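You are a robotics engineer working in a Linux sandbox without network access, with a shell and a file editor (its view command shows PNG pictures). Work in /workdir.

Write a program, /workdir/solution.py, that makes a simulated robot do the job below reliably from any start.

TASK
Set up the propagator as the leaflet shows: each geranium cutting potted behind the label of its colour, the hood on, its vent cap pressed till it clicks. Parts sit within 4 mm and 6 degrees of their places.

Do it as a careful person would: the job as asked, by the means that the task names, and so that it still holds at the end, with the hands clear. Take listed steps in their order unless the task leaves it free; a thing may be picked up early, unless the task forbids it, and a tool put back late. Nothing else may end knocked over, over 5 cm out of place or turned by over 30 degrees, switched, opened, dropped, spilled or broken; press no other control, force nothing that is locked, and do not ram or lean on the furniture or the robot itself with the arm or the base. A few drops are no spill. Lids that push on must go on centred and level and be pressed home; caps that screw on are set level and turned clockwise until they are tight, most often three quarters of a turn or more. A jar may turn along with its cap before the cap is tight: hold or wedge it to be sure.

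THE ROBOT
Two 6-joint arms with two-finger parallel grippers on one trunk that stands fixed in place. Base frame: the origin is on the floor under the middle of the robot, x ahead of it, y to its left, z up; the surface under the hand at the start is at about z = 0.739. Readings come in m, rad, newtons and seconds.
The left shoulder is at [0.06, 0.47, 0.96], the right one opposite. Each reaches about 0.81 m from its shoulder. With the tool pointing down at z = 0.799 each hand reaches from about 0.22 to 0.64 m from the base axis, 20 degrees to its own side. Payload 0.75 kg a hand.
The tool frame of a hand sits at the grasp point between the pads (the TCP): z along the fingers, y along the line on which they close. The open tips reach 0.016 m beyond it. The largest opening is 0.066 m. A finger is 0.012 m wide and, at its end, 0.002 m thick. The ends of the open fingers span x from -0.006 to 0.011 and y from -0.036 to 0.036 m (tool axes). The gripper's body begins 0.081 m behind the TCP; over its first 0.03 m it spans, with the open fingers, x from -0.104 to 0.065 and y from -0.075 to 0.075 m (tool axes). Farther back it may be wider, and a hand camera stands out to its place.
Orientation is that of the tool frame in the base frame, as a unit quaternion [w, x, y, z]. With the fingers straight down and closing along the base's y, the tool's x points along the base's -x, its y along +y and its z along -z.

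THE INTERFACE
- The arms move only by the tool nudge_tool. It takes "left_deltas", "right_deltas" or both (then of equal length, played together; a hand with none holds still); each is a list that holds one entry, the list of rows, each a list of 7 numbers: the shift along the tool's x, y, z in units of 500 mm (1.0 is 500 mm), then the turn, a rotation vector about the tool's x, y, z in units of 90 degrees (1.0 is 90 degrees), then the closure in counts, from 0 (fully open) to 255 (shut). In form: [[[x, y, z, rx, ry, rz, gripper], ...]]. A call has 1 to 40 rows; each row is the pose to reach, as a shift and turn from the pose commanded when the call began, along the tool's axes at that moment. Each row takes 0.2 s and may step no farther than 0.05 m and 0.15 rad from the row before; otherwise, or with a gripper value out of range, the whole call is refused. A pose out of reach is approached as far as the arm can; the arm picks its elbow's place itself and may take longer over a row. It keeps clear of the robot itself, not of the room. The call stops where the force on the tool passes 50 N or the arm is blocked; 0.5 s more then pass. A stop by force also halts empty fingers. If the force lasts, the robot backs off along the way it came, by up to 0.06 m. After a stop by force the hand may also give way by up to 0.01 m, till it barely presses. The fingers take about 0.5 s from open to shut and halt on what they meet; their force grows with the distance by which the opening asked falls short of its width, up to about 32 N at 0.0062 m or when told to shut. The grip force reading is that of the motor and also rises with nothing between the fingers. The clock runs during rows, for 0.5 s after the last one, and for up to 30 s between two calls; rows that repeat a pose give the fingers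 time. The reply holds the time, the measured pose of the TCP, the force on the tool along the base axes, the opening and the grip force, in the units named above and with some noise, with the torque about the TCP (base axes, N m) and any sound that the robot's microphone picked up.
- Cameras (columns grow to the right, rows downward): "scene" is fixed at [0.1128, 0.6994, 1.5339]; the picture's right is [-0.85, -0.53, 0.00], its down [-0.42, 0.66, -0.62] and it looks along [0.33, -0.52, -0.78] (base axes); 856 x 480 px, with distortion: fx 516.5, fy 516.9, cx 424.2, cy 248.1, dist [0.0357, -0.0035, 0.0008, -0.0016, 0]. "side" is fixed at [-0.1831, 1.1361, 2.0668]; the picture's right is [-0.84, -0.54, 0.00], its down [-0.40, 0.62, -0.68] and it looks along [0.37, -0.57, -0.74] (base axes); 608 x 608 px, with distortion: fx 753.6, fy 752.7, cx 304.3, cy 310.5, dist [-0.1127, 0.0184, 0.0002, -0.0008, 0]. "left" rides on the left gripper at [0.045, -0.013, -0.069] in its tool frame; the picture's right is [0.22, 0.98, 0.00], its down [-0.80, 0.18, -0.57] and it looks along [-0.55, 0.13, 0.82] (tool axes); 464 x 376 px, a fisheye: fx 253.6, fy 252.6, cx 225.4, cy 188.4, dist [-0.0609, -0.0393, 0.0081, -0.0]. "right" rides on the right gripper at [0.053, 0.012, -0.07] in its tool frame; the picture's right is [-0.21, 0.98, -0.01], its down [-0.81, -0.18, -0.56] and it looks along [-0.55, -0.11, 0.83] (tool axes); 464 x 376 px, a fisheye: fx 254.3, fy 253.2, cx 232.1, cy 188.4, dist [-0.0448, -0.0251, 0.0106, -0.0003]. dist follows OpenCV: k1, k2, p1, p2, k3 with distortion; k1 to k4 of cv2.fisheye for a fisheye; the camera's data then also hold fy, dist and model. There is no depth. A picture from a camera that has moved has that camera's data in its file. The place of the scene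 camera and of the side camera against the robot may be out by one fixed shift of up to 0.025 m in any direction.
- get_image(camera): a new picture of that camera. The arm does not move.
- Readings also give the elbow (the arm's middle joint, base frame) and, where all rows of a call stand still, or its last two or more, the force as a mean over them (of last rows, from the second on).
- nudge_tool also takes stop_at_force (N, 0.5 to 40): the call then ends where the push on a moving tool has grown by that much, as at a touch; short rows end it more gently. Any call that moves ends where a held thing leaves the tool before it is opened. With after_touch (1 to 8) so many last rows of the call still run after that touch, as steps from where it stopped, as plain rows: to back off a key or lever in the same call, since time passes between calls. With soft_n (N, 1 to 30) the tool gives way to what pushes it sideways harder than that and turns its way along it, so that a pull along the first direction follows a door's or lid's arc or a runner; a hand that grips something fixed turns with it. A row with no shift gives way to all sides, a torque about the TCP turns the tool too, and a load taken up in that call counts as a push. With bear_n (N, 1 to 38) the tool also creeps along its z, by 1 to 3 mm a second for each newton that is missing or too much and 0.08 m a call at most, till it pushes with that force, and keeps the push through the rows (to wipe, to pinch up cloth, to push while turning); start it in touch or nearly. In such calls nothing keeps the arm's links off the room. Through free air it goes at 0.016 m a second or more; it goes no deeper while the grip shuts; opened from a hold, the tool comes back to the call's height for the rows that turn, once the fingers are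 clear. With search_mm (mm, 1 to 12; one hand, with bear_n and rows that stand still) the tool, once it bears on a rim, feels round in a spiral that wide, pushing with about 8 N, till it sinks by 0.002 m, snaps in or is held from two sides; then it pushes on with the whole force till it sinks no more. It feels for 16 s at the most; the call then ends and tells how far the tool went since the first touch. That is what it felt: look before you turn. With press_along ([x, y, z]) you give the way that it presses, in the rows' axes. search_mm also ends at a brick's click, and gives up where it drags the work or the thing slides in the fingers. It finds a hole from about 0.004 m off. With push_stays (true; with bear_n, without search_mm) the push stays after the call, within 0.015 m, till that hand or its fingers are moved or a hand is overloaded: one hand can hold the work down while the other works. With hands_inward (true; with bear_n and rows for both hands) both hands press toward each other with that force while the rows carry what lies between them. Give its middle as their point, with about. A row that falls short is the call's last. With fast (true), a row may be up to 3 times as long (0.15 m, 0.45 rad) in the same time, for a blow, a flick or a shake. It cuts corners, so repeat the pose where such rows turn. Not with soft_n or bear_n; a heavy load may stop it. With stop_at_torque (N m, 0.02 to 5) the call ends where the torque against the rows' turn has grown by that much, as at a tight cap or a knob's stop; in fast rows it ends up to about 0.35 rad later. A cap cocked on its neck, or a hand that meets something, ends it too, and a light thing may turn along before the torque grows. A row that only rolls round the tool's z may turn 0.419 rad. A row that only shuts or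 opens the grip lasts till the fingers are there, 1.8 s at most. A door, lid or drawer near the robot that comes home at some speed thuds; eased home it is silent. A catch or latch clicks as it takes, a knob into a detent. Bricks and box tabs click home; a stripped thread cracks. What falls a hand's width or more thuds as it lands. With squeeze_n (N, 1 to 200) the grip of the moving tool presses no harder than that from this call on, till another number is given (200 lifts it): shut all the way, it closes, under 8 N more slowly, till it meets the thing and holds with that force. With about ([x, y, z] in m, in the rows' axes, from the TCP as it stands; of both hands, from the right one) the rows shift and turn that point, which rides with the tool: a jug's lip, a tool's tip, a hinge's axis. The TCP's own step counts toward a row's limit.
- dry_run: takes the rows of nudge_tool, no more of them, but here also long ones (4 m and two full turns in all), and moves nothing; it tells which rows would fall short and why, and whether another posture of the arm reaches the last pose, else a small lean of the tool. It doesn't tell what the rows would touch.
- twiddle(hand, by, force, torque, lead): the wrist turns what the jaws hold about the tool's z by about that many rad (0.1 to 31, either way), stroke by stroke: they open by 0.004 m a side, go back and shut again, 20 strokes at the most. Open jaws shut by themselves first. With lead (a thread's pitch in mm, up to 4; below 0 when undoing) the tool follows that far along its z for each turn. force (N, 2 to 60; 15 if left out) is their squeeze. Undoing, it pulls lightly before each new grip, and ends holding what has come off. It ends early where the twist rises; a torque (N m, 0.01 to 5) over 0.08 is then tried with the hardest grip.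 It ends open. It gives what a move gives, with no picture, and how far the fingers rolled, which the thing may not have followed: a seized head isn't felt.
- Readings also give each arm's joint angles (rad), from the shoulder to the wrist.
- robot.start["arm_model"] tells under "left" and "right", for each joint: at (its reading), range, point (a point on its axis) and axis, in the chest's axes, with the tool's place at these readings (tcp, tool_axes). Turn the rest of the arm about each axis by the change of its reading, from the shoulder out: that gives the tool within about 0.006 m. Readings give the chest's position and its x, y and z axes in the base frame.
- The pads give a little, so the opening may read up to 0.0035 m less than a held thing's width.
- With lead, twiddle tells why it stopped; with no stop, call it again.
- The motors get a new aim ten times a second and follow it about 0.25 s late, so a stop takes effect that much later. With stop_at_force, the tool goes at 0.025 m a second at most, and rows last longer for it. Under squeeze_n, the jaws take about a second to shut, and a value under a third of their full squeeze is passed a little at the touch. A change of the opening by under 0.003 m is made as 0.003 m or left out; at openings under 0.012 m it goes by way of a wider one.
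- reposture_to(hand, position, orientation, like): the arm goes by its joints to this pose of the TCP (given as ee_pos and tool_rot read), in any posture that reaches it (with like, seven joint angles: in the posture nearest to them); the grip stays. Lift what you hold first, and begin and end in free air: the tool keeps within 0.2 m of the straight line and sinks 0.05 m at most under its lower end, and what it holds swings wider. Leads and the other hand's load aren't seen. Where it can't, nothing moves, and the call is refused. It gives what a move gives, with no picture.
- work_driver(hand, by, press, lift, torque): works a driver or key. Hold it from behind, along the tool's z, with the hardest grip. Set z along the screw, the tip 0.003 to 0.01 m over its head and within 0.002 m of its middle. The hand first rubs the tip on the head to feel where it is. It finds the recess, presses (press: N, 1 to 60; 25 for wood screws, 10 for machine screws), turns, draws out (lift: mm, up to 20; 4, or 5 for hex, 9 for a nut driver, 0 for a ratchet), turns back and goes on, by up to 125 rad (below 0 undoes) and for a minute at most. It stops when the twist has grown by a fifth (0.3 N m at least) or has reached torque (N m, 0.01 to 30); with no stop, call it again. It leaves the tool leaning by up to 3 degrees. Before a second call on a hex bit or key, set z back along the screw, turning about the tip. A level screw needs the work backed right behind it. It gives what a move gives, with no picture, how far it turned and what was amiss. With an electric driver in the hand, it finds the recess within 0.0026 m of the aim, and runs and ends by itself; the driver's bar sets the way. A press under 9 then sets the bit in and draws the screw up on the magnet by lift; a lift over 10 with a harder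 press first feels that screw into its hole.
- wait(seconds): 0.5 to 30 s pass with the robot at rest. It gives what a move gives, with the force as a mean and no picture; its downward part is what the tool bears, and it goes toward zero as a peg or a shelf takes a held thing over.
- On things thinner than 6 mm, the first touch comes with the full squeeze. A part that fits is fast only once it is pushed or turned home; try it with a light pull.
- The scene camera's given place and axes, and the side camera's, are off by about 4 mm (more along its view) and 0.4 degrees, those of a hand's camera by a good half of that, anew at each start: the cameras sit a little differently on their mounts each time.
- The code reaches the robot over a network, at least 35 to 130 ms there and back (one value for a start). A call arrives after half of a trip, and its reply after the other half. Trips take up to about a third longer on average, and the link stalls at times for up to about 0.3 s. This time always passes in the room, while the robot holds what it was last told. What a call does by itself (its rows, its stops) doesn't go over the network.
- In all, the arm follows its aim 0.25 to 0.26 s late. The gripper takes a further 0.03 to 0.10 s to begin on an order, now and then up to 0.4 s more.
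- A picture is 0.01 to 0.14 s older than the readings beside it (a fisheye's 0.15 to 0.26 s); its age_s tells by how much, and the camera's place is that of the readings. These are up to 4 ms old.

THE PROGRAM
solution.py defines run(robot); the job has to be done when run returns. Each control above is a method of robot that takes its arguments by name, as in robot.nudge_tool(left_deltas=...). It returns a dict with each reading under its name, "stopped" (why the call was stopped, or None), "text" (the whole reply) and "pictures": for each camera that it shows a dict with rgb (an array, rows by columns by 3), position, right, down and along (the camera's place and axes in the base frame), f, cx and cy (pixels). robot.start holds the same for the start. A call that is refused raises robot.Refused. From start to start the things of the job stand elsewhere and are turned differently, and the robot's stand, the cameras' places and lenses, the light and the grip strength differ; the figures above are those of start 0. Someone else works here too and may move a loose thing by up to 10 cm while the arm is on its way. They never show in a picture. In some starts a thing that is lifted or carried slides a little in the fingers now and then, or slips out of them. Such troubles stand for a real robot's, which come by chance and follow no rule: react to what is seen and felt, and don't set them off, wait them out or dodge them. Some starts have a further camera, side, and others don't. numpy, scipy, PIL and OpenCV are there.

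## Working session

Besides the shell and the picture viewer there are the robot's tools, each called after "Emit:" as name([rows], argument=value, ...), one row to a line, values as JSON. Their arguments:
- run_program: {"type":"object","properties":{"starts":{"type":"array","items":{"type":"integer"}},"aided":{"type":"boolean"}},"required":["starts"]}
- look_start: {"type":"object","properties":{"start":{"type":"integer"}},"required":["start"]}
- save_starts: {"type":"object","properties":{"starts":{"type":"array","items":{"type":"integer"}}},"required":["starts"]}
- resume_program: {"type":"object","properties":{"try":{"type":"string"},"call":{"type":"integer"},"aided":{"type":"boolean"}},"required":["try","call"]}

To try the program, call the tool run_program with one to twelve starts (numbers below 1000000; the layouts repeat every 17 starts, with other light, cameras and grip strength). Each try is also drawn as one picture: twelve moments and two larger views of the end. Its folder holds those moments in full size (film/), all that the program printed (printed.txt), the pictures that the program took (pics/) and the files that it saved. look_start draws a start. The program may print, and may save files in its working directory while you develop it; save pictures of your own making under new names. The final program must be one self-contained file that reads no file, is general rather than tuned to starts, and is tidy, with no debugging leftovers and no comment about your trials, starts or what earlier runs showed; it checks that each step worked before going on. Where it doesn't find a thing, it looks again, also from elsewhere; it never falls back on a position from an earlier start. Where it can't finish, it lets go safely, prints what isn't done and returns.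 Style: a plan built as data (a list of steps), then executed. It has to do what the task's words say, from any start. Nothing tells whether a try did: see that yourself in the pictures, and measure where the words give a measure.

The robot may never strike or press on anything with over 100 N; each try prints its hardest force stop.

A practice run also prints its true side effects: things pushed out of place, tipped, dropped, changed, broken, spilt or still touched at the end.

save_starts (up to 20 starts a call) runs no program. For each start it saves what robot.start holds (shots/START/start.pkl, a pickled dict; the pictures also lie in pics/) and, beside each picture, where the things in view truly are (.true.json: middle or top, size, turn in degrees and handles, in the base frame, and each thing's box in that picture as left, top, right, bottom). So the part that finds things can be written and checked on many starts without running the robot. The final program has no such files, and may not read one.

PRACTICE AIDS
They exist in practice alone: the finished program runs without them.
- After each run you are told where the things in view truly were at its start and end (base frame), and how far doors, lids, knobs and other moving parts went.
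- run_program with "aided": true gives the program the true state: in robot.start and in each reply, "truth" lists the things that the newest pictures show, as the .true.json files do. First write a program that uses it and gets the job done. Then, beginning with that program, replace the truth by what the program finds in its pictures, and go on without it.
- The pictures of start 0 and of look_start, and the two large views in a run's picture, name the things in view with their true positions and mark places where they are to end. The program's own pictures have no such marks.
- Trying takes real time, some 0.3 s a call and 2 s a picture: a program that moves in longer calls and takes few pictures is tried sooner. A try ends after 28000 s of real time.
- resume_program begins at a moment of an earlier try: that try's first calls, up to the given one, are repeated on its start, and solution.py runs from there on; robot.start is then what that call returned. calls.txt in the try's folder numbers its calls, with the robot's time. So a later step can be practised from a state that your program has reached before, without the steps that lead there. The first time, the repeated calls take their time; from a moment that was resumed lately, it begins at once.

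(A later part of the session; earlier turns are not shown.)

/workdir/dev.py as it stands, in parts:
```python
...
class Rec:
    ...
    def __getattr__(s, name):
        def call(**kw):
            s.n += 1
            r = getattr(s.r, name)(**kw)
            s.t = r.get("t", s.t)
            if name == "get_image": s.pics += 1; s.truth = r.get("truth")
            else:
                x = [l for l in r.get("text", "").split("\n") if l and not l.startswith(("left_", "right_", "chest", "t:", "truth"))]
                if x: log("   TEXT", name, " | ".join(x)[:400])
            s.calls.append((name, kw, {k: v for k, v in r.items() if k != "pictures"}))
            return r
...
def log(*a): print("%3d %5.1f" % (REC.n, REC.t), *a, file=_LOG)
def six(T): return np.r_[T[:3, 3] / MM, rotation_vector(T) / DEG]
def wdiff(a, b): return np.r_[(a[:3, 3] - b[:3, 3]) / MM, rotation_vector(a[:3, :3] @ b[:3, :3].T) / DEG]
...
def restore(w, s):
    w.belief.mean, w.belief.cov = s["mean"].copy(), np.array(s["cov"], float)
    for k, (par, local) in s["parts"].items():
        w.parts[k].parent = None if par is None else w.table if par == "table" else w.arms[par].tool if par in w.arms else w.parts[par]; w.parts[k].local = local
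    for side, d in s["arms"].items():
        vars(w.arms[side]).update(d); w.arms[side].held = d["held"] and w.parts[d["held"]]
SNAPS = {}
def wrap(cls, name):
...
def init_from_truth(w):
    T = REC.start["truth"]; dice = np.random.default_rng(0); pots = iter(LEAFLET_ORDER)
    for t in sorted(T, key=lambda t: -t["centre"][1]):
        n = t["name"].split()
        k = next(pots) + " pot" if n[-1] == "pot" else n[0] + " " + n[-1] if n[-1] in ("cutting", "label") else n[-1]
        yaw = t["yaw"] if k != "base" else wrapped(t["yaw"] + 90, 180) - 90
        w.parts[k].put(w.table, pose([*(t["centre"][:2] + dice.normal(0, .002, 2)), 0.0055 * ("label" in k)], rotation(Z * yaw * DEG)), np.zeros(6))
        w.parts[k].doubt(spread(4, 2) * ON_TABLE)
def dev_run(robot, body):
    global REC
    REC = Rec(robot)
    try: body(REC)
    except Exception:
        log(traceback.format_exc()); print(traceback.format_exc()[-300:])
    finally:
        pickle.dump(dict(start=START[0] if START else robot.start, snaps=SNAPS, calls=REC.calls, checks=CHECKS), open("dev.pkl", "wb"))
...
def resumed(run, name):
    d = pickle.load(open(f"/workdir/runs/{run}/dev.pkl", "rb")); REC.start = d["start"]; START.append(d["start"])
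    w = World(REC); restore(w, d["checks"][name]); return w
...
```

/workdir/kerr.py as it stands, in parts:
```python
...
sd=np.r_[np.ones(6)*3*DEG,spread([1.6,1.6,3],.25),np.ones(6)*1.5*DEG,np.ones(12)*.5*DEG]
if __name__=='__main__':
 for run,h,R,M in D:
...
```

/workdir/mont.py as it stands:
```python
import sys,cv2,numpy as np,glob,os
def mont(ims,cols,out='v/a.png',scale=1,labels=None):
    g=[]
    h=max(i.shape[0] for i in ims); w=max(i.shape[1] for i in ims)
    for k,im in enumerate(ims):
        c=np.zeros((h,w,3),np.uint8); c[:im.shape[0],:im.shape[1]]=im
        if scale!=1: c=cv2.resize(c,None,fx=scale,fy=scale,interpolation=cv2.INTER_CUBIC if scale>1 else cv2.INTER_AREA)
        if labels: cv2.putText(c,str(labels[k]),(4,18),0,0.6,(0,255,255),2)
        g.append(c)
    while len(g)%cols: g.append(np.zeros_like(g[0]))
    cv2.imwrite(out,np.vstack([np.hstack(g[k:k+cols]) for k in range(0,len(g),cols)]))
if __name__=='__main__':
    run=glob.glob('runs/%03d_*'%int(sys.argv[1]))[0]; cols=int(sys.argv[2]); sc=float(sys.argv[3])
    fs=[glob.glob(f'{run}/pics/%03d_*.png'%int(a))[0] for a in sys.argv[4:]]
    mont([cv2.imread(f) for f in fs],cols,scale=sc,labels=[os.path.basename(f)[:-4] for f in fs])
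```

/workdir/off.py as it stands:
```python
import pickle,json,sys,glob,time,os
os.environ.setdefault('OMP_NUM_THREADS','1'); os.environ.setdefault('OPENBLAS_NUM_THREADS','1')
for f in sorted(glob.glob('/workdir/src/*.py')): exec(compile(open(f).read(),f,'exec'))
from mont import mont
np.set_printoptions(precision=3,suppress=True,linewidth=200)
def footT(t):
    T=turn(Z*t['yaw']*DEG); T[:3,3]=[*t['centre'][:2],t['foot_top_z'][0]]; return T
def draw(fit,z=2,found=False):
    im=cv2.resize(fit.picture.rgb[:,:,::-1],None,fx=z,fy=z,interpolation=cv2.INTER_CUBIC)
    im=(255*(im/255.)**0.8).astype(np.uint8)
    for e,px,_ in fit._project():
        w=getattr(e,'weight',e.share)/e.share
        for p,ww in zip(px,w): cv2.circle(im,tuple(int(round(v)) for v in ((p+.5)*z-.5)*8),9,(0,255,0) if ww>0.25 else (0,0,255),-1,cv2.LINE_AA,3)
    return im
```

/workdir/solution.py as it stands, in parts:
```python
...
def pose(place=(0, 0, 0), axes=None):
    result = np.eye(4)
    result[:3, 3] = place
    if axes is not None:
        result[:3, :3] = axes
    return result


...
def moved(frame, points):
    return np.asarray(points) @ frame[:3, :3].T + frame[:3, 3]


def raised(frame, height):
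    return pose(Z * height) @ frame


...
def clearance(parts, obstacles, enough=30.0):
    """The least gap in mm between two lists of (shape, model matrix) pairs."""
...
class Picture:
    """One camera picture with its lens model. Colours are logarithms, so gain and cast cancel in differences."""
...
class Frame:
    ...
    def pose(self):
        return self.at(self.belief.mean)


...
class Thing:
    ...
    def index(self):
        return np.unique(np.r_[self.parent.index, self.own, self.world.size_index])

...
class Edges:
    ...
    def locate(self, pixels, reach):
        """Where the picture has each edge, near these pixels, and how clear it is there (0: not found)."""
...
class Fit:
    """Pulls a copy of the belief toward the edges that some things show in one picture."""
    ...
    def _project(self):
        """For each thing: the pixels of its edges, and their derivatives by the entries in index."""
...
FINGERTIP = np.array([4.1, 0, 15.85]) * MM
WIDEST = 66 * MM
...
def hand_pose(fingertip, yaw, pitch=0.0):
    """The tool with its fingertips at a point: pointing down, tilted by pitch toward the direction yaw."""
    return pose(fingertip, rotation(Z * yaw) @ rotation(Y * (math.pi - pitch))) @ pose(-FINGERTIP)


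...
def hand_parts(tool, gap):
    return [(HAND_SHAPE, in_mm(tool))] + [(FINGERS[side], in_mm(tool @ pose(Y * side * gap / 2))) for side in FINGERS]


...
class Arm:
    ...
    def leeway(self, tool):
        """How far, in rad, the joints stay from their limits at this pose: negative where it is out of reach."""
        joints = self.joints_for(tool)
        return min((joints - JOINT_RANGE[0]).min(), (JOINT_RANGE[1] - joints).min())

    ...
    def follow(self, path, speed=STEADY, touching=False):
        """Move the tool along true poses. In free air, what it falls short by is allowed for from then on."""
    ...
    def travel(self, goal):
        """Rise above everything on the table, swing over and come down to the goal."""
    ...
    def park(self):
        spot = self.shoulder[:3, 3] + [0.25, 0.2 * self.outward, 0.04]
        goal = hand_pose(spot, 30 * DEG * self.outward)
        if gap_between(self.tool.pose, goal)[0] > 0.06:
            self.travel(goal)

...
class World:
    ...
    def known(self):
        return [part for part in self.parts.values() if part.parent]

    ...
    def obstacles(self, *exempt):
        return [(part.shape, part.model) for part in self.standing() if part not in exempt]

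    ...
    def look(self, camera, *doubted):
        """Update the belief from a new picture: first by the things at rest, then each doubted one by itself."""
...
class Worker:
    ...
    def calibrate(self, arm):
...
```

Emit:
run_program(starts=[0], aided=true)

```text
start 0: the program ran to its end; ended at 257 s after 194 calls; force stops 0; side effects: none; picture: runs/008_start0/film.png
truly, at the start (base frame, m): propagator base middle [0.521, 0.179, 0.761], turned -89.0 degrees; pot grid middle [0.385, 0.17, 0.743], turned -91.0 degrees; clay pot middle [0.334, 0.381, 0.764], turned -134.0 degrees; red geranium cutting middle [0.476, -0.03, 0.787], turned -19.0 degrees; red plant label middle [0.62, 0.561, 0.774], turned 104.0 degrees; clay pot middle [0.301, 0.502, 0.764], turned 80.0 degrees; white geranium cutting middle [0.393, -0.042, 0.787], turned -107.0 degrees; white plant label middle [0.614, 0.422, 0.774], turned 94.0 degrees; clay pot middle [0.456, 0.371, 0.764], turned -86.0 degrees; pink geranium cutting middle [0.405, -0.129, 0.787], turned -169.0 degrees; pink plant label middle [0.594, 0.471, 0.774], turned 94.0 degrees; clay pot middle [0.46, 0.485, 0.764], turned 160.0 degrees; purple geranium cutting middle [0.467, -0.141, 0.787], turned -83.0 degrees; purple plant label middle [0.592, 0.518, 0.774], turned 99.0 degrees; clear hood middle [0.677, 0.097, 0.794], turned -92.0 degrees; vent cap middle [0.609, -0.155, 0.748], turned -110.0 degrees
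truly, at the end (base frame, m): propagator base middle [0.522, 0.179, 0.761], turned -90.0 degrees; pot grid middle [0.523, 0.178, 0.77], turned -90.0 degrees; clay pot middle [0.534, 0.146, 0.771], turned -179.0 degrees; red geranium cutting middle [0.535, 0.277, 0.798], turned 171.0 degrees; red plant label middle [0.62, 0.561, 0.774], turned 104.0 degrees; clay pot middle [0.535, 0.274, 0.771], turned 11.0 degrees; white geranium cutting middle [0.533, 0.208, 0.798], turned 37.0 degrees; white plant label middle [0.614, 0.422, 0.774], turned 94.0 degrees; clay pot middle [0.534, 0.082, 0.771], turned -91.0 degrees; pink geranium cutting middle [0.405, -0.129, 0.787], turned -169.0 degrees; pink plant label middle [0.594, 0.471, 0.774], turned 94.0 degrees; clay pot middle [0.534, 0.21, 0.771], turned 112.0 degrees; purple geranium cutting middle [0.467, -0.141, 0.787], turned -83.0 degrees; purple plant label middle [0.592, 0.518, 0.774], turned 99.0 degrees; clear hood middle [0.677, 0.097, 0.794], turned -92.0 degrees; vent cap middle [0.609, -0.155, 0.748], turned -110.0 degrees
```

```bash
cd /workdir; sed 's/  */ /g' runs/008_start0/log.txt | cut -c1-210 | awk '/CHECKPOINT pink pot/{s=1} /CHECKPOINT red cutting/{s=0} /CHECKPOINT white cutting/{s=1} !s || /SEAT|TEXT/'
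```

```text
 1 1.3 TEXT nudge_tool left joints allow a turn about the tool's z of: [4.014, -1.92]
 1 1.3 move l [266.8 105.1 319.2] miss [-0.7 0.3 2.1 -0.2 -0.2 0. ] F [ 3.5 -5.3 0.9]
 3 6.5 TEXT nudge_tool left joints allow a turn about the tool's z of: [2.793, -3.142]
 3 6.5 move l [310.1 670. 260.9] miss [ 0.8 0.6 2.1 0.1 -0.3 -0.2] F [7.7 3.9 1.5]
 4 7.7 TEXT nudge_tool right joints allow a turn about the tool's z of: [2.269, -3.665]
 4 7.7 move r [ 378.9 -167.4 228.4] miss [ 0.2 0.5 0.6 0.1 -0. -0. ] F [-1.1 0.3 -4.3]
 6 12.5 TEXT nudge_tool right joints allow a turn about the tool's z of: [3.142, -2.793]
 6 12.5 move r [ 310.1 -670. 260.9] miss [ 0.9 -1.2 1.1 -0.3 -0.1 0. ] F [ 6.6 -4.3 1. ]
 7 12.5 look#1 scene n8 weak {} 0.2s
 8 17.4 TEXT nudge_tool right joints allow a turn about the tool's z of: [2.967, -2.967]
 9 18.3 TEXT nudge_tool right joints allow a turn about the tool's z of: [2.967, -2.967]
 9 18.3 move r [367.1 -4.6 174.9] miss [-0.1 -1.2 0.9 0.1 0.4 -0.2] F [ -8.4 -14.2 -3.6]
 10 18.3 look#2 right n13 weak {'white label': 0.35} 0.4s
 11 21.3 TEXT nudge_tool right joints allow a turn about the tool's z of: [4.014, -1.92]
 11 21.3 move r [420.9 -57.2 197.5] miss [ 0. 1. -0.3 0.1 -0.4 0.1] F [2.8 3.9 3. ]
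 12 21.3 look#3 right n11 weak {'hood': 0.59} 0.2s
 13 25.8 TEXT nudge_tool right joints allow a turn about the tool's z of: [1.745, -4.189]
 13 25.8 move r [299.8 75.3 157.4] miss [ 0.3 -0.4 -0.4 -0.4 0.4 0.2] F [ 0.8 -0.1 2.5]
 14 25.8 look#4 right n8 weak {} 0.1s
 15 28.7 TEXT nudge_tool right joints allow a turn about the tool's z of: [2.967, -2.967]
 15 28.7 move r [331.9 -61.4 211.9] miss [-0.1 0.6 -5.3 -0.3 0. -0.3] F [ 3.5 5.3 -3. ]
 16 28.7 look#5 right n8 weak {} 0.1s
 17 28.7 look#6 right n10 weak {} | right finger 1.00 | right finger 0.97 0.2s
 17 28.7 right [ 0.1 -0.2 0.4 -1. -0.6 -1.3] [-5.5 0.8 0.1 -0. -0.1 0. ] [1.7 0.3 0.3 0. 0. 0.2]
 18 33.7 TEXT nudge_tool right joints allow a turn about the tool's z of: [3.142, -2.793]
 18 33.7 move r [ 310.1 -670. 259.5] miss [ 2.4 -2.1 2.6 -0.5 -0.5 0.1] F [ 6.8 -4.2 2.3]
 19 36.7 TEXT nudge_tool left joints allow a turn about the tool's z of: [3.142, -2.967]
 19 36.7 move l [329.4 309.6 175.2] miss [ 0.6 1.6 0.3 -0.1 -0.2 0.1] F [1.3 0.3 2.9]
 20 36.7 look#7 left n7 weak {} 0.3s
 21 39.6 TEXT nudge_tool left joints allow a turn about the tool's z of: [4.014, -1.92]
 21 39.6 move l [379. 208. 196.] miss [-1.3 -0.2 -2.2 0.3 0.3 -0.2] F [-7.3 5.3 -2.3]
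 22 39.6 look#8 left n13 weak {'hood': 0.38, 'white label': 0.52} 0.3s
 23 44.0 TEXT nudge_tool left joints allow a turn about the tool's z of: [1.571, -4.363]
 23 44.0 move l [407.2 421.1 150.5] miss [-0.1 -0.8 0.7 0.3 0.1 0.1] F [ 7.1 -0.9 -1.6]
 24 44.0 look#9 left n14 weak {'white label': 0.6} 0.2s
 25 47.0 TEXT nudge_tool left joints allow a turn about the tool's z of: [3.142, -2.967]
 25 47.0 move l [385.7 281.5 207.6] miss [-0.1 -0.1 0.1 -0.4 0.3 -0. ] F [-8.6 5.2 -1.9]
 26 47.0 look#10 left n7 weak {} 0.1s
 27 47.0 look#11 left n9 weak {} | left finger 0.97 | left finger 1.00 0.2s
 27 47.0 left [ 0.6 -0.5 -0.1 -2.2 1.9 0.5] [ 4. 2.3 -0.1 -0.2 0.2 0. ] [-0.1 2.8 2.1 0.2 0. 0.1]
 27 47.0 0.9880691491440814 0.7407184769172162 
baseerr[-0.7 -0.4 2.3] yaw-0 tilt 0/0 
griderr[-1.3 -1.2 1.6] yaw1 tilt 0/0 
hooderr[ 1.3 -1.1 1.6] yaw-0 tilt 0/0 
caperr[ 0.7 -2.8 1. ] yaw0 tilt 0/0 
red poterr[-2.3 1.2 1.7] yaw0 tilt 0/0 
red cuttingerr[0. 0.3 2.4] yaw0 tilt 0/0 
red labelerr[-0.4 2.7 1.9] yaw-0 tilt 0/0 
white poterr[-1.1 1.5 1.7] yaw0 tilt 0/0 
white cuttingerr[-0.7 -3.9 2.4] yaw0 tilt 0/0 
white labelerr[1.9 1.7 1.9] yaw-0 tilt 0/0 
pink poterr[-2.3 0.6 1.7] yaw0 tilt 0/0 
pink cuttingerr[-2.3 -2.1 2.4] yaw0 tilt 0/0 
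pink labelerr[0.4 2.2 1.9] yaw0 tilt 0/0 
purple poterr[-1.7 0.8 1.7] yaw0 tilt 0/0 
purple cuttingerr[-2.1 -2.3 2.4] yaw0 tilt 0/0 
purple labelerr[0.7 3.3 1.9] yaw0 tilt 0/0
 27 47.0 === CHECKPOINT grid
 27 47.0 grid 0.11544154559274028 ('left', 0.0)
 28 48.4 TEXT nudge_tool left joints allow a turn about the tool's z of: [3.142, -2.967]
 29 50.7 TEXT nudge_tool left joints allow a turn about the tool's z of: [3.665, -2.269]
 29 50.7 move l [395.2 168.7 71.5] miss [ 0.3 -1.9 2.1 -0.2 -0.4 0.1] F [ 0.9 -0.5 2.5]
 30 50.7 look#12 left n6 weak {} | grid 1.00 err[-1.7 -0.6 2.2] yaw1 tilt 0/0 0.1s
 31 52.7 TEXT nudge_tool left joints allow a turn about the tool's z of: [3.665, -2.269]
 31 52.7 move l [394.8 169.3 23.5] miss [ 1.3 0.6 -0.4 0.2 -0.2 -0.4] F [ 1.3 -0.7 3.1]
 32 52.7 look#13 left n3 weak {} | grid 1.00 err[-1.2 -0.5 2.9] yaw1 tilt 0/0 0.1s
 33 54.5 TEXT nudge_tool left joints allow a turn about the tool's z of: [3.665, -2.269]
 33 54.5 move l [395.3 169.4 10.5] miss [-0.3 0.4 0.5 -0.2 0.2 0.2] F [ 1.4 -0.6 3. ]
 34 55.9 TEXT nudge_tool left joints allow a turn about the tool's z of: [3.665, -2.269]
 34 55.9 move l [395.3 169.4 1.5] miss [-0.7 1. 0. 0.2 0.2 0.4] F [-2.1 2.2 2.2]
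 35 57.2 TEXT nudge_tool left joints allow a turn about the tool's z of: [3.665, -2.269]
 35 57.2 shut gap 17.6
 36 59.0 TEXT nudge_tool left joints allow a turn about the tool's z of: [3.665, -2.269]
 36 59.0 move l [395.1 169.1 51. ] miss [-2.8 0.4 -5. 0.5 0.3 -0.5] F [-0.8 1.2 -6.7]
 37 59.0 look#14 left n3 weak {} | grid 0.98 err[-2. -0.2 3.5] yaw0 tilt 0/0 0.1s
 38 61.8 TEXT nudge_tool left joints allow a turn about the tool's z of: [3.491, -2.443]
 38 61.8 move l [530.4 178.7 75.1] miss [0.5 1.5 1.2 0.1 0.4 0.1] F [-0.5 -0.1 1.5]
 39 61.8 look#15 left n2 weak {} | grid 0.99 err[-1.6 0.3 4.8] yaw-0 tilt 0/1 0.1s
 40 63.7 TEXT nudge_tool left joints allow a turn about the tool's z of: [3.491, -2.443]
 40 63.7 move l [530.4 178.7 59.4] miss [ 0.7 -0.8 -1.4 -0.2 -0.1 0.1] F [ 1.7 -1.3 1. ]
 41 63.7 look#16 left n3 weak {} | grid 0.98 err[-1.7 0.3 4.4] yaw-0 tilt 0/0 0.1s
 42 65.3 TEXT nudge_tool left joints allow a turn about the tool's z of: [3.491, -2.443]
 42 65.3 move l [530.5 178.7 52.5] miss [ 0.4 -0.9 0.1 -0.2 -0. -0. ] F [ 1.7 -1.8 0.6]
 43 65.3 look#17 left n3 weak {} | grid 0.97 err[-1.6 -0.9 5.4] yaw1 tilt 0/0 0.1s
 44 66.6 TEXT nudge_tool left joints allow a turn about the tool's z of: [3.491, -2.443]
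 44 66.6 move l [530.5 178.7 48.5] miss [-1.2 -0. -1.2 -0.1 0.1 -0.1] F [ 2.9 -1.6 1.6]
 45 66.6 look#18 left n3 weak {} | grid 0.97 err[-1.3 -0.8 5. ] yaw0 tilt 0/0 0.1s
 46 68.6 TEXT nudge_tool left joints allow a turn about the tool's z of: [3.491, -2.443]
 46 68.6 move l [530.5 178.7 29.7] miss [-1.2 0.4 0.9 0.2 0.2 -0.1] F [0.1 0.5 0.8]
 47 68.6 look#19 left n3 weak {} | grid 1.00 err[-1.1 -0.1 5.1] yaw1 tilt 0/0 0.1s
 48 70.0 TEXT nudge_tool left joints allow a turn about the tool's z of: [3.491, -2.443]
 49 72.0 TEXT nudge_tool left joints allow a turn about the tool's z of: [3.491, -2.443]
 49 72.0 move l [531.1 179.7 99.7] miss [-0.4 0.6 -0.4 0.2 0.1 -0.1] F [-0.6 -0.1 -5. ]
 50 73.0 TEXT nudge_tool left joints allow a turn about the tool's z of: [3.491, -2.443]
 51 73.0 look#20 left n4 weak {} | grid 1.00 err[-1.7 0. 3.6] yaw1 tilt 0/0 0.1s
 51 73.0 SEAT grid [-0.3 -0.9 -0.2 0.1 -0. -0.1]
 51 73.0 === CHECKPOINT purple pot
 51 73.0 purple pot 1.0020119261703915 ('left', 14.0)
 52 75.9 TEXT nudge_tool left joints allow a turn about the tool's z of: [2.269, -3.665]
 52 75.9 move l [441.6 382.6 109.3] miss [ 2. 0.3 3.1 0.1 -0.5 0.1] F [ 1.3 -0.4 4.3]
 53 75.9 look#21 left n8 weak {} | purple pot 0.95 err[-1.6 0.2 2.6] yaw0 tilt 0/0 0.1s
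 54 77.9 TEXT nudge_tool left joints allow a turn about the tool's z of: [2.269, -3.665]
 54 77.9 move l [450.4 374.7 62.7] miss [-1.5 0.1 0.4 0.1 0.1 0. ] F [-2.7 0.5 3.5]
 55 77.9 look#22 left n8 weak {'red label': 0.32} | purple pot 1.00 err[-1.7 0.2 3. ] yaw0 tilt 0/0 0.2s
 56 79.7 TEXT nudge_tool left joints allow a turn about the tool's z of: [2.269, -3.665]
 56 79.7 move l [452.7 372.7 50.1] miss [-1.1 0.3 -1.6 -0.1 0.2 -0.2] F [-5.9 1.7 3.1]
 57 81.0 TEXT nudge_tool left joints allow a turn about the tool's z of: [2.269, -3.665]
 57 81.0 move l [454.3 371.2 41.4] miss [-0.1 -0.4 -0.7 -0. -0.1 0.1] F [-6.4 0.8 2.4]
 58 82.8 TEXT nudge_tool left joints allow a turn about the tool's z of: [2.269, -3.665]
 58 82.8 shut gap 51.5
 59 84.6 TEXT nudge_tool left joints allow a turn about the tool's z of: [2.443, -3.665]
 59 84.6 move l [455.6 370.7 90.9] miss [-0.4 -0.9 0.7 0.2 -0. -0.1] F [-0.1 0.5 -6. ]
 60 84.6 look#23 left n8 weak {'red label': 0.44} | purple pot 0.95 err[-1.6 1.1 4.5] yaw0 tilt 0/0 0.2s
 61 88.2 TEXT nudge_tool left joints allow a turn about the tool's z of: [2.967, -3.142]
 61 88.2 move l [532.7 81.6 105.9] miss [ 0.6 1.4 0.7 -0.2 -0.2 0.2] F [ 2.1 -1.7 3. ]
 62 88.2 look#24 left n7 weak {'base': 0.56} | purple pot 0.98 err[-2. 0.2 4.4] yaw0 tilt 0/0 0.1s
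 63 90.2 TEXT nudge_tool left joints allow a turn about the tool's z of: [2.967, -3.142]
 63 90.2 move l [532.4 81.8 90.2] miss [ 0.5 1.1 -1. 0.1 0.3 -0.1] F [-1.9 2.2 0.9]
 64 90.2 look#25 left n7 weak {'base': 0.53} | purple pot 0.97 err[-1.8 0.1 4.6] yaw0 tilt 0/0 0.1s
 65 91.8 TEXT nudge_tool left joints allow a turn about the tool's z of: [2.967, -3.142]
 65 91.8 move l [532.3 81.9 83.3] miss [ 0.9 -0.9 1.3 -0.2 -0.1 -0. ] F [ 3.4 -1.3 2. ]
 66 91.8 look#26 left n7 weak {'base': 0.55} | purple pot 0.97 err[-1.3 0.5 4. ] yaw0 tilt 0/0 0.1s
 67 93.3 TEXT nudge_tool left joints allow a turn about the tool's z of: [2.967, -3.142]
 67 93.3 move l [532.2 81.9 79.4] miss [ 0.6 -0.2 0.6 -0.1 -0.1 -0. ] F [ 3.3 -1.6 3. ]
 68 93.3 look#27 left n6 weak {} | purple pot 0.95 err[-0.9 0.1 4.1] yaw0 tilt 0/0 0.1s
 69 95.7 TEXT nudge_tool left joints allow a turn about the tool's z of: [2.967, -3.142]
 69 95.7 move l [532.3 81.9 49.9] miss [ 0.1 0.4 -0.6 0.1 -0. 0.1] F [ 2.4 -1.6 2.7]
 70 95.7 look#28 left n5 weak {'base': 0.58} | purple pot 0.95 err[-1.3 0.5 3.5] yaw0 tilt 0/0 0.1s
 71 96.8 TEXT nudge_tool left joints allow a turn about the tool's z of: [2.967, -3.142]
 72 98.8 TEXT nudge_tool left joints allow a turn about the tool's z of: [2.967, -3.142]
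 72 98.8 move l [531.4 82.6 117.5] miss [-2.1 0.5 -1.8 0.2 0.4 0.1] F [-1. 0.3 -4.7]
 73 99.8 TEXT nudge_tool left joints allow a turn about the tool's z of: [2.967, -3.142]
 74 99.8 look#29 left n7 weak {'base': 0.58} | purple pot 1.00 err[-0.8 0.1 3.9] yaw0 tilt 0/0 0.1s
 74 99.8 SEAT purple pot [ 0.8 0.1 1.7 0. -0.3 -0. ]
 75 103.3 TEXT nudge_tool left joints allow a turn about the tool's z of: [3.142, -2.967]
 77 105.3 TEXT nudge_tool left joints allow a turn about the tool's z of: [3.142, -2.967]
 79 107.1 TEXT nudge_tool left joints allow a turn about the tool's z of: [3.142, -2.967]
 80 108.5 TEXT nudge_tool left joints allow a turn about the tool's z of: [3.142, -2.967]
 81 110.1 TEXT nudge_tool left joints allow a turn about the tool's z of: [3.142, -2.967]
 82 112.1 TEXT nudge_tool left joints allow a turn about the tool's z of: [3.142, -2.967]
 84 116.5 TEXT nudge_tool left joints allow a turn about the tool's z of: [2.618, -3.316]
 86 118.6 TEXT nudge_tool left joints allow a turn about the tool's z of: [2.618, -3.316]
 88 120.5 TEXT nudge_tool left joints allow a turn about the tool's z of: [2.618, -3.316]
 90 122.1 TEXT nudge_tool left joints allow a turn about the tool's z of: [2.618, -3.316]
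 92 124.5 TEXT nudge_tool left joints allow a turn about the tool's z of: [2.618, -3.316]
 94 125.6 TEXT nudge_tool left joints allow a turn about the tool's z of: [2.618, -3.316]
 95 127.6 TEXT nudge_tool left joints allow a turn about the tool's z of: [2.618, -3.316]
 96 128.4 TEXT nudge_tool left joints allow a turn about the tool's z of: [2.618, -3.316]
 97 128.4 SEAT pink pot [ 0.4 -0.8 1.5 -0.1 -0.3 -90. ]
 98 131.9 TEXT nudge_tool left joints allow a turn about the tool's z of: [2.967, -3.142]
100 134.0 TEXT nudge_tool left joints allow a turn about the tool's z of: [2.967, -3.142]
102 135.7 TEXT nudge_tool left joints allow a turn about the tool's z of: [2.967, -3.142]
103 137.1 TEXT nudge_tool left joints allow a turn about the tool's z of: [2.967, -3.142]
104 139.3 TEXT nudge_tool left joints allow a turn about the tool's z of: [2.967, -3.142]
105 141.1 TEXT nudge_tool left joints allow a turn about the tool's z of: [2.967, -3.142]
107 144.7 TEXT nudge_tool left joints allow a turn about the tool's z of: [2.443, -3.491]
109 146.6 TEXT nudge_tool left joints allow a turn about the tool's z of: [2.443, -3.491]
111 148.2 TEXT nudge_tool left joints allow a turn about the tool's z of: [2.443, -3.491]
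113 149.6 TEXT nudge_tool left joints allow a turn about the tool's z of: [2.443, -3.491]
115 151.9 TEXT nudge_tool left joints allow a turn about the tool's z of: [2.443, -3.491]
117 153.1 TEXT nudge_tool left joints allow a turn about the tool's z of: [2.443, -3.491]
118 155.3 TEXT nudge_tool left joints allow a turn about the tool's z of: [2.443, -3.491]
119 156.3 TEXT nudge_tool left joints allow a turn about the tool's z of: [2.443, -3.491]
120 156.3 SEAT white pot [ 0.1 0.9 1.9 -1.3 -0.2 -165. ]
121 160.0 TEXT nudge_tool left joints allow a turn about the tool's z of: [2.967, -2.967]
123 161.9 TEXT nudge_tool left joints allow a turn about the tool's z of: [2.967, -2.967]
125 163.7 TEXT nudge_tool left joints allow a turn about the tool's z of: [2.967, -2.967]
126 165.1 TEXT nudge_tool left joints allow a turn about the tool's z of: [2.967, -2.967]
127 166.8 TEXT nudge_tool left joints allow a turn about the tool's z of: [2.967, -2.967]
128 168.7 TEXT nudge_tool left joints allow a turn about the tool's z of: [2.967, -2.967]
130 172.5 TEXT nudge_tool left joints allow a turn about the tool's z of: [2.443, -3.665]
132 175.1 TEXT nudge_tool left joints allow a turn about the tool's z of: [2.443, -3.665]
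134 176.7 TEXT nudge_tool left joints allow a turn about the tool's z of: [2.443, -3.665]
136 178.3 TEXT nudge_tool left joints allow a turn about the tool's z of: [2.443, -3.665]
138 180.8 TEXT nudge_tool left joints allow a turn about the tool's z of: [2.443, -3.665]
140 182.0 TEXT nudge_tool left joints allow a turn about the tool's z of: [2.443, -3.665]
141 184.2 TEXT nudge_tool left joints allow a turn about the tool's z of: [2.443, -3.665]
142 185.1 TEXT nudge_tool left joints allow a turn about the tool's z of: [2.443, -3.665]
143 185.1 SEAT red pot [ -1. 0.6 1.9 0.1 -0.2 105. ]
143 185.1 === CHECKPOINT red cutting
143 185.1 red cutting 3.4408527888269402 ('left', 20.99999999999997)
144 187.1 TEXT nudge_tool left joints allow a turn about the tool's z of: [2.443, -3.665]
145 191.8 TEXT nudge_tool left joints allow a turn about the tool's z of: [5.061, -0.873]
146 193.6 TEXT nudge_tool left joints allow a turn about the tool's z of: [5.411, -0.524]
146 193.6 move l [471.4 -3.8 96.8] miss [-0.2 -0. 3.6 -0.2 -0.2 -0. ] F [ 2.5 -2.3 2.8]
147 193.6 look#57 left n11 weak {'base': 0.29, 'hood': 0.54} | red cutting 0.93 err[0.1 1.7 2.3] yaw0 tilt 0/0 0.2s
148 195.7 TEXT nudge_tool left joints allow a turn about the tool's z of: [5.411, -0.524]
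148 195.7 move l [474.6 -20.6 52. ] miss [-0.8 0.6 -1.6 0.1 0.2 0. ] F [-8.9 9.8 2.2]
149 195.7 look#58 left n9 weak {'base': 0.38} | red cutting 0.50 err[-0.4 1.9 2.3] yaw0 tilt 0/0 0.2s
150 197.5 TEXT nudge_tool left joints allow a turn about the tool's z of: [5.411, -0.524]
150 197.5 move l [475. -25. 39.8] miss [-0.2 0.4 -0.5 0. 0.2 0.1] F [-9.1 11.5 2.4]
151 198.8 TEXT nudge_tool left joints allow a turn about the tool's z of: [5.411, -0.524]
151 198.8 move l [475.6 -28.1 31.4] miss [-0.5 -0.3 -0.2 0.1 0. 0.2] F [-10.4 10.1 2.9]
152 201.9 TEXT nudge_tool left joints allow a turn about the tool's z of: [5.411, -0.524]
152 201.9 shut gap 37.2
153 203.7 TEXT nudge_tool left joints allow a turn about the tool's z of: [5.585, -0.524]
153 203.7 move l [475.7 -30. 81.1] miss [-0.4 -0.3 -3.1 -0.1 0. -0. ] F [-0.2 0.5 -5.4]
154 203.7 look#59 left n7 weak {'base': 0.23, 'hood': 0.56} | red cutting 0.44 err[1. 1.1 1. ] yaw0 tilt 0/2 0.2s
155 208.6 TEXT nudge_tool left joints allow a turn about the tool's z of: [3.142, -2.793]
156 211.3 TEXT nudge_tool left joints allow a turn about the tool's z of: [2.269, -3.665]
156 211.3 move l [530.9 277.1 122.5] miss [ 1.3 -0.6 2.8 -0. -0.2 0.1] F [ 2.7 -2. 3.3]
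157 211.3 look#60 left n9 weak {} | red cutting 0.44 err[-2.6 -1.8 1.4] yaw0 tilt 1/2 0.2s
158 213.6 TEXT nudge_tool left joints allow a turn about the tool's z of: [2.269, -3.665]
158 213.6 move l [530.9 277.1 106.8] miss [ 0.4 0.7 -0.7 0. -0. 0.2] F [-3.9 1.8 0.4]
159 213.6 look#61 left n9 weak {'white label': 0.42} | red cutting 0.50 err[-1.1 -1.8 4.7] yaw0 tilt 1/2 0.2s
160 215.2 TEXT nudge_tool left joints allow a turn about the tool's z of: [2.269, -3.665]
160 215.2 move l [530.2 276.2 96.3] miss [ 0.8 -0.4 1.5 -0.1 -0.1 0. ] F [14.6 -8.3 -1.9]
161 215.2 look#62 left n9 weak {'white label': 0.5} | red cutting 0.50 err[-1.5 -1. 4.8] yaw0 tilt 0/2 0.1s
162 216.8 TEXT nudge_tool left joints allow a turn about the tool's z of: [2.269, -3.665]
162 216.8 move l [530.4 275.6 92.3] miss [ 0.2 0.2 1.1 0.3 -0.2 0. ] F [12.4 -7.1 -1.9]
163 216.8 look#63 left n9 weak {'white label': 0.58} | red cutting 0.56 err[-2. -1.5 4.7] yaw0 tilt 1/2 0.1s
164 219.6 TEXT nudge_tool left joints allow a turn about the tool's z of: [2.269, -3.665]
164 219.6 move l [530.5 275.2 53.9] miss [ 0.2 -0.6 6.3 -0.2 -0.4 -0.2] F [-0.5 -1.5 9.3]
165 219.6 look#64 left n7 weak {'white label': 0.46} | red cutting 0.25 err[-1.5 -1.2 4.9] yaw0 tilt 1/3 0.2s
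166 220.8 TEXT nudge_tool left joints allow a turn about the tool's z of: [2.269, -3.665]
167 222.9 TEXT nudge_tool left joints allow a turn about the tool's z of: [2.269, -3.665]
167 222.9 move l [530.7 274. 126.7] miss [-0.6 0.2 -1.7 -0.2 -0. -0.1] F [ 1.4 0. -3.9]
168 223.9 TEXT nudge_tool left joints allow a turn about the tool's z of: [2.269, -3.665]
169 223.9 look#65 left n9 weak {'pink pot': 0.45} | red cutting 1.00 err[-2.3 -1.9 5.3] yaw0 tilt 2/0 0.2s
169 223.9 SEAT red cutting [ 0.4 -1.2 -0.2 1.6 -1.6 150. ]
170 225.8 TEXT nudge_tool left joints allow a turn about the tool's z of: [2.269, -3.665]
171 229.0 TEXT nudge_tool left joints allow a turn about the tool's z of: [2.967, -3.142]
173 231.0 TEXT nudge_tool left joints allow a turn about the tool's z of: [2.967, -3.142]
175 232.7 TEXT nudge_tool left joints allow a turn about the tool's z of: [2.967, -3.142]
176 234.1 TEXT nudge_tool left joints allow a turn about the tool's z of: [2.967, -3.142]
177 236.6 TEXT nudge_tool left joints allow a turn about the tool's z of: [2.967, -3.142]
178 238.4 TEXT nudge_tool left joints allow a turn about the tool's z of: [2.967, -3.142]
180 243.2 TEXT nudge_tool left joints allow a turn about the tool's z of: [4.712, -1.222]
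181 244.6 TEXT nudge_tool left joints allow a turn about the tool's z of: [4.887, -1.047]
183 246.6 TEXT nudge_tool left joints allow a turn about the tool's z of: [4.887, -1.047]
185 248.2 TEXT nudge_tool left joints allow a turn about the tool's z of: [4.887, -1.047]
187 249.8 TEXT nudge_tool left joints allow a turn about the tool's z of: [4.887, -1.047]
189 252.5 TEXT nudge_tool left joints allow a turn about the tool's z of: [4.887, -1.047]
191 253.7 TEXT nudge_tool left joints allow a turn about the tool's z of: [4.887, -1.047]
192 255.9 TEXT nudge_tool left joints allow a turn about the tool's z of: [4.887, -1.047]
193 256.9 TEXT nudge_tool left joints allow a turn about the tool's z of: [4.887, -1.047]
194 256.9 SEAT white cutting [ -0.8 -0.4 0.9 -0.5 -1.5 -75. ]
```

```bash
cd /workdir
sed -i 's/("left_", "right_", "chest", "t:", "truth")/("left_", "right_", "chest", "t:", "truth", "left joints", "right joints")/' dev.py
cat > see.py <<'E'
from off import *
_s=open('/workdir/dev.py').read(); exec(_s[_s.index('def six('):_s.index('SNAPS = {}')])
class Run:
    def __init__(s,run):
        s.dir=glob.glob(f'/workdir/runs/{run}*')[0]; s.d=pickle.load(open(s.dir+'/dev.pkl','rb')); s.start=s.d['start']; s.w=World(s)
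        s.files=sorted(f for f in glob.glob(s.dir+'/pics/*.png') if not os.path.basename(f).startswith('000'))
        s.truths=[c[2].get('truth') for c in s.d['calls'] if c[0]=='get_image']
    def pic(s,n,after=False):
        cam,a,b=s.d['snaps'][n]; f=s.files[n-1]; assert cam in f,(f,cam); j=json.load(open(f[:-4]+'.json')); j['rgb']=cv2.imread(f)[:,:,::-1].copy()
        restore(s.w,{**b,'cov':a['cov']} if after and b else a); return Picture(cam,j)
if __name__=='__main__':
    r=Run(sys.argv[1]); ims=[]
    for a in sys.argv[4:]:
        raw=a.endswith('r'); p=r.pic(int(a.rstrip('r')),True); f=Fit(r.w,p,[] if raw else r.w.known())
        for e,px,_ in f._project(): fo,c=e.locate(px,2); e.weight=e.share*(c>0)*(np.linalg.norm(fo-px,axis=1)<1.2)
        ims.append(draw(f,float(sys.argv[3])))
    mont(ims,int(sys.argv[2]),labels=sys.argv[4:])
E
ls runs/008_start0/pics | head -5; cat runs/008_start0/pics/$(ls runs/008_start0/pics | grep json | tail -1) | tr -d ' \n' | cut -c1-400; python see.py 008 3 1.4 18 27 58 59 63 65
```

```text
000_left.json
000_left.png
000_right.json
000_right.png
000_scene.json
{"position":[0.5341,0.137,0.9319],"right":[-0.9953,0.0695,-0.0674],"down":[-0.014,0.5863,0.81],"along":[0.0958,0.8071,-0.5825],"f":253.6,"cx":225.4,"cy":188.4,"fy":252.6,"dist":[-0.0609,-0.0393,0.0081,-0.0],"model":"fisheye","age_s":0.187}
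```

View /workdir/v/a.png

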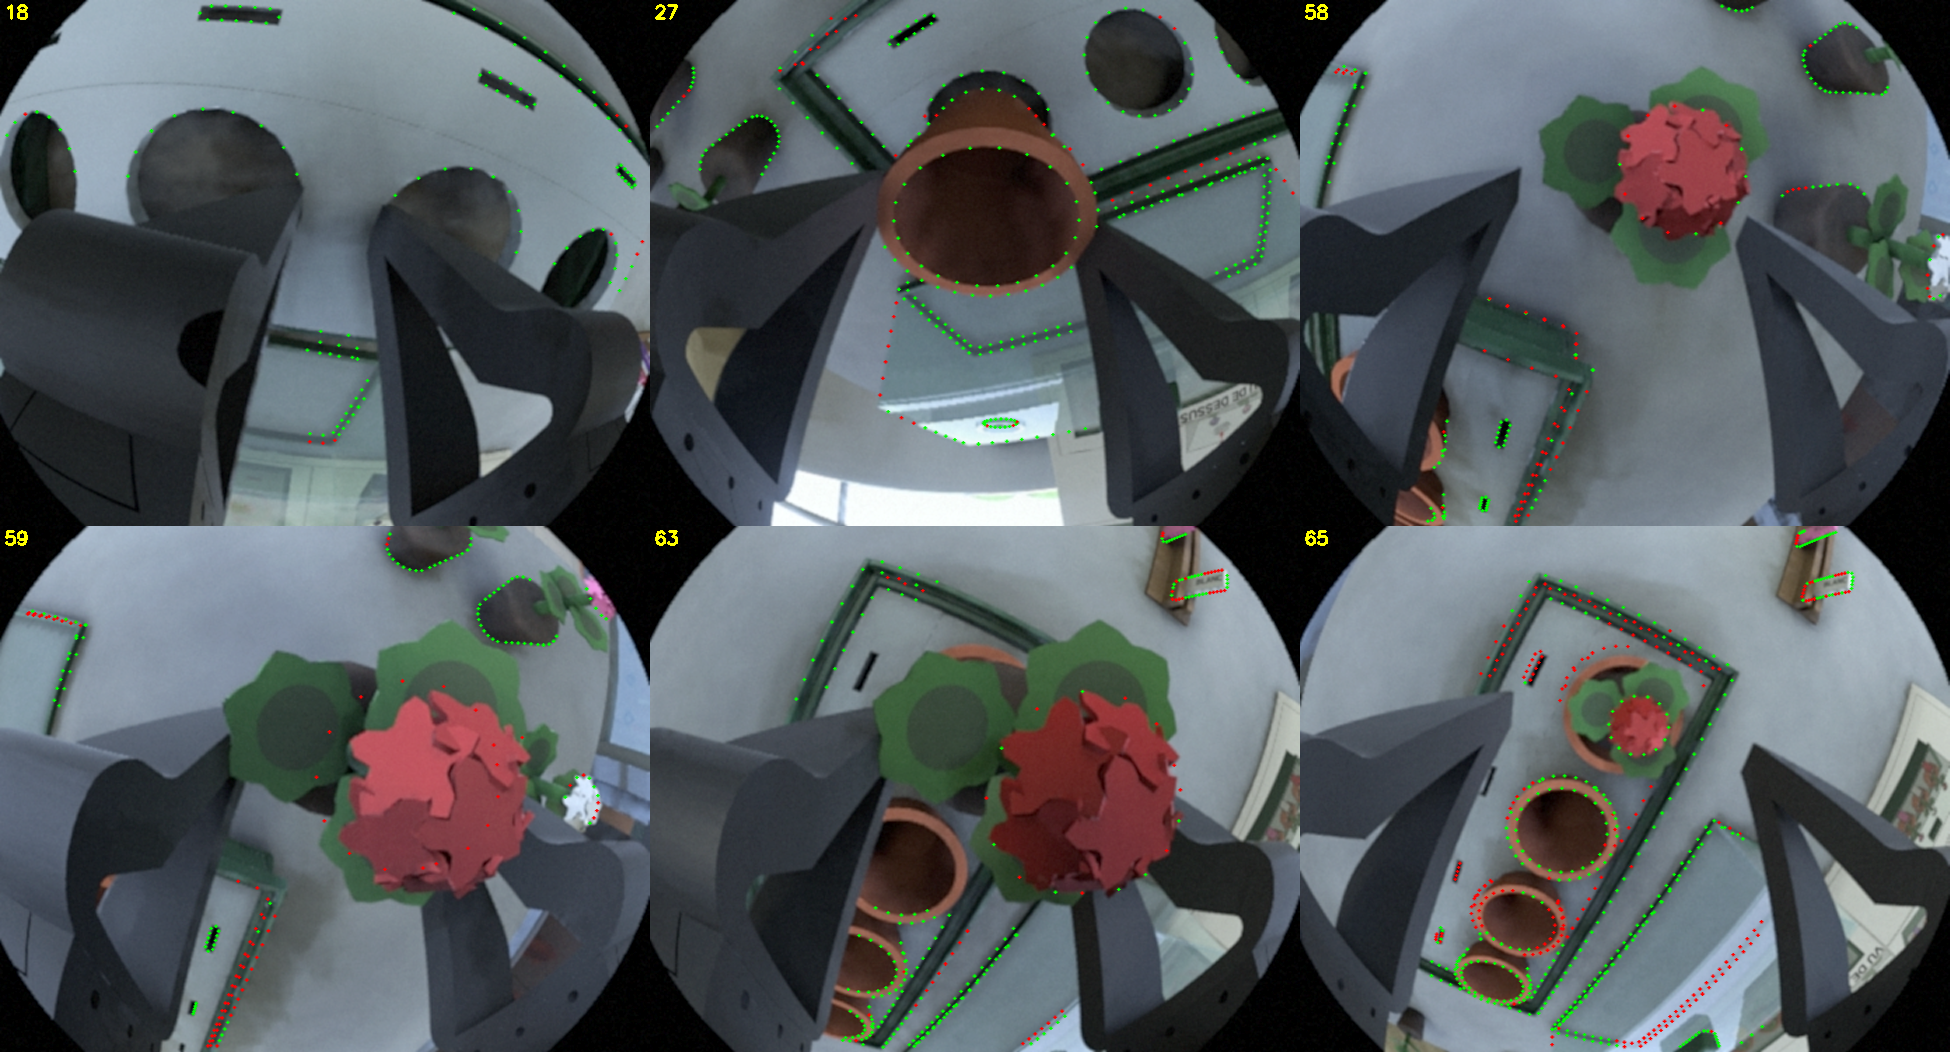

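```bash
cd /workdir && cat > ex6.py <<'E'
def body(robot):
    w=World(robot); k=Worker(w); init_from_truth(w); P=w.parts
    for a in w.arms.values(): a.park()
    w.look('scene'); a=w.arms['left']; k.calibrate(a)
    dice=np.random.default_rng(2)
    T=[('base',(x,y,42)) for x in(-146,146,-146,146) for y in(-59,59)]+[('base',(0,-59,40)),('base',(-146,0,40))]*2+[('hood',(87,0,93))]*4+[('hood',(-141,-54,5))]*3+[('hood',(0,0,100))]*3+[('hood',(-141,-54,93))]*2+[('cap',(0,0,9))]*4+[('white label',(0,0,20)),('red label',(0,0,20))]*2
    for n,pt in T:
        p=moved(P[n].model,pt); ob=w.obstacles(); best=None
        for _ in range(25):
            tool=hand_pose((0,0,0),dice.uniform(-2.5,2.5),dice.uniform(-0.4,0.8))
            for d in (.11,.125,.14,.16,.18,.2,.24):
                t=pose(p-moved(tool@a.lens,Z*d))@tool
                if min(a.leeway(t),a.leeway(raised(t,.1)))>0.05 and moved(t,FINGERTIP)[2]>w.table.pose[2,3]+(.05 if 'label' in n else .02) and t[1,3]<.68 and all(clearance(hand_parts(raised(t,h),WIDEST),ob)>10 for h in(0,.02,.04,.07)):
                    c=d+dice.uniform(0,.04)
                    if best is None or c<best[0]: best=(c,t,d)
                    break
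        if best: log(n,best[2]); a.travel(raised(best[1],.02)); a.follow([best[1]]); w.look('left')
    a.park()
def run(robot): dev_run(robot,body)
E
cat src/*.py dev.py ex6.py > solution.py
```

```text
(no output)
```

Emit:
run_program(starts=[11,6], aided=true)

```text
start 11: the program ran to its end; ended at 202 s after 116 calls; force stops 0; side effects: none; picture: runs/009_start11/film.png
truly, at the start (base frame, m): propagator base middle [0.47, 0.264, 0.767], turned -93.0 degrees; pot grid middle [0.338, 0.278, 0.748], turned -93.0 degrees; clay pot middle [0.327, 0.462, 0.769], turned -95.0 degrees; red geranium cutting middle [0.345, 0.097, 0.792], turned -58.0 degrees; red plant label middle [0.536, 0.499, 0.778], turned 62.0 degrees; clay pot middle [0.379, 0.615, 0.769], turned -52.0 degrees; white geranium cutting middle [0.464, -0.004, 0.792], turned -7.0 degrees; white plant label middle [0.569, 0.632, 0.778], turned -110.0 degrees; clay pot middle [0.446, 0.476, 0.769], turned -101.0 degrees; pink geranium cutting middle [0.345, -0.073, 0.792], turned -54.0 degrees; pink plant label middle [0.536, 0.542, 0.778], turned -110.0 degrees; clay pot middle [0.437, 0.549, 0.769], turned -92.0 degrees; purple geranium cutting middle [0.494, 0.083, 0.792], turned -53.0 degrees; purple plant label middle [0.535, 0.585, 0.778], turned 74.0 degrees; clear hood middle [0.623, 0.299, 0.798], turned -89.0 degrees; vent cap middle [0.64, 0.121, 0.753], turned -86.0 degrees
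truly, at the end (base frame, m): propagator base middle [0.47, 0.264, 0.767], turned -93.0 degrees; pot grid middle [0.338, 0.278, 0.748], turned -93.0 degrees; clay pot middle [0.327, 0.462, 0.769], turned -95.0 degrees; red geranium cutting middle [0.345, 0.097, 0.792], turned -58.0 degrees; red plant label middle [0.536, 0.499, 0.778], turned 62.0 degrees; clay pot middle [0.379, 0.615, 0.769], turned -52.0 degrees; white geranium cutting middle [0.464, -0.004, 0.792], turned -7.0 degrees; white plant label middle [0.569, 0.632, 0.778], turned -110.0 degrees; clay pot middle [0.446, 0.476, 0.769], turned -101.0 degrees; pink geranium cutting middle [0.345, -0.073, 0.792], turned -54.0 degrees; pink plant label middle [0.536, 0.542, 0.778], turned -110.0 degrees; clay pot middle [0.437, 0.549, 0.769], turned -92.0 degrees; purple geranium cutting middle [0.494, 0.083, 0.792], turned -53.0 degrees; purple plant label middle [0.535, 0.585, 0.778], turned 74.0 degrees; clear hood middle [0.623, 0.299, 0.798], turned -89.0 degrees; vent cap middle [0.64, 0.121, 0.753], turned -86.0 degrees

start 6: the program ran to its end; ended at 220 s after 124 calls; force stops 0; side effects: none; picture: runs/009_start6/film.png
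truly, at the start (base frame, m): propagator base middle [0.47, 0.286, 0.759], turned -75.0 degrees; pot grid middle [0.337, 0.275, 0.74], turned 102.0 degrees; clay pot middle [0.337, 0.467, 0.762], turned -82.0 degrees; red geranium cutting middle [0.473, 0.032, 0.786], turned -52.0 degrees; red plant label middle [0.551, 0.569, 0.772], turned 81.0 degrees; clay pot middle [0.301, 0.648, 0.762], turned -80.0 degrees; white geranium cutting middle [0.367, 0.056, 0.786], turned -60.0 degrees; white plant label middle [0.495, 0.483, 0.772], turned -113.0 degrees; clay pot middle [0.423, 0.485, 0.762], turned -82.0 degrees; pink geranium cutting middle [0.378, -0.063, 0.786], turned -99.0 degrees; pink plant label middle [0.535, 0.524, 0.772], turned -98.0 degrees; clay pot middle [0.409, 0.609, 0.762], turned -103.0 degrees; purple geranium cutting middle [0.43, -0.025, 0.786], turned 119.0 degrees; purple plant label middle [0.549, 0.623, 0.772], turned -106.0 degrees; clear hood middle [0.651, 0.224, 0.793], turned -75.0 degrees; vent cap middle [0.566, 0.036, 0.745], turned -113.0 degrees
truly, at the end (base frame, m): propagator base middle [0.47, 0.286, 0.759], turned -75.0 degrees; pot grid middle [0.344, 0.221, 0.74], turned 101.0 degrees; clay pot middle [0.337, 0.467, 0.762], turned -82.0 degrees; red geranium cutting middle [0.473, 0.032, 0.786], turned -52.0 degrees; red plant label middle [0.551, 0.569, 0.772], turned 81.0 degrees; clay pot middle [0.301, 0.648, 0.762], turned -80.0 degrees; white geranium cutting middle [0.367, 0.056, 0.786], turned -60.0 degrees; white plant label middle [0.495, 0.483, 0.772], turned -113.0 degrees; clay pot middle [0.423, 0.485, 0.762], turned -82.0 degrees; pink geranium cutting middle [0.378, -0.063, 0.786], turned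 -99.0 degrees; pink plant label middle [0.535, 0.524, 0.772], turned -98.0 degrees; clay pot middle [0.409, 0.609, 0.762], turned -103.0 degrees; purple geranium cutting middle [0.43, -0.025, 0.786], turned 119.0 degrees; purple plant label middle [0.549, 0.623, 0.772], turned -106.0 degrees; clear hood middle [0.651, 0.224, 0.793], turned -75.0 degrees; vent cap middle [0.566, 0.036, 0.745], turned -113.0 degrees
```

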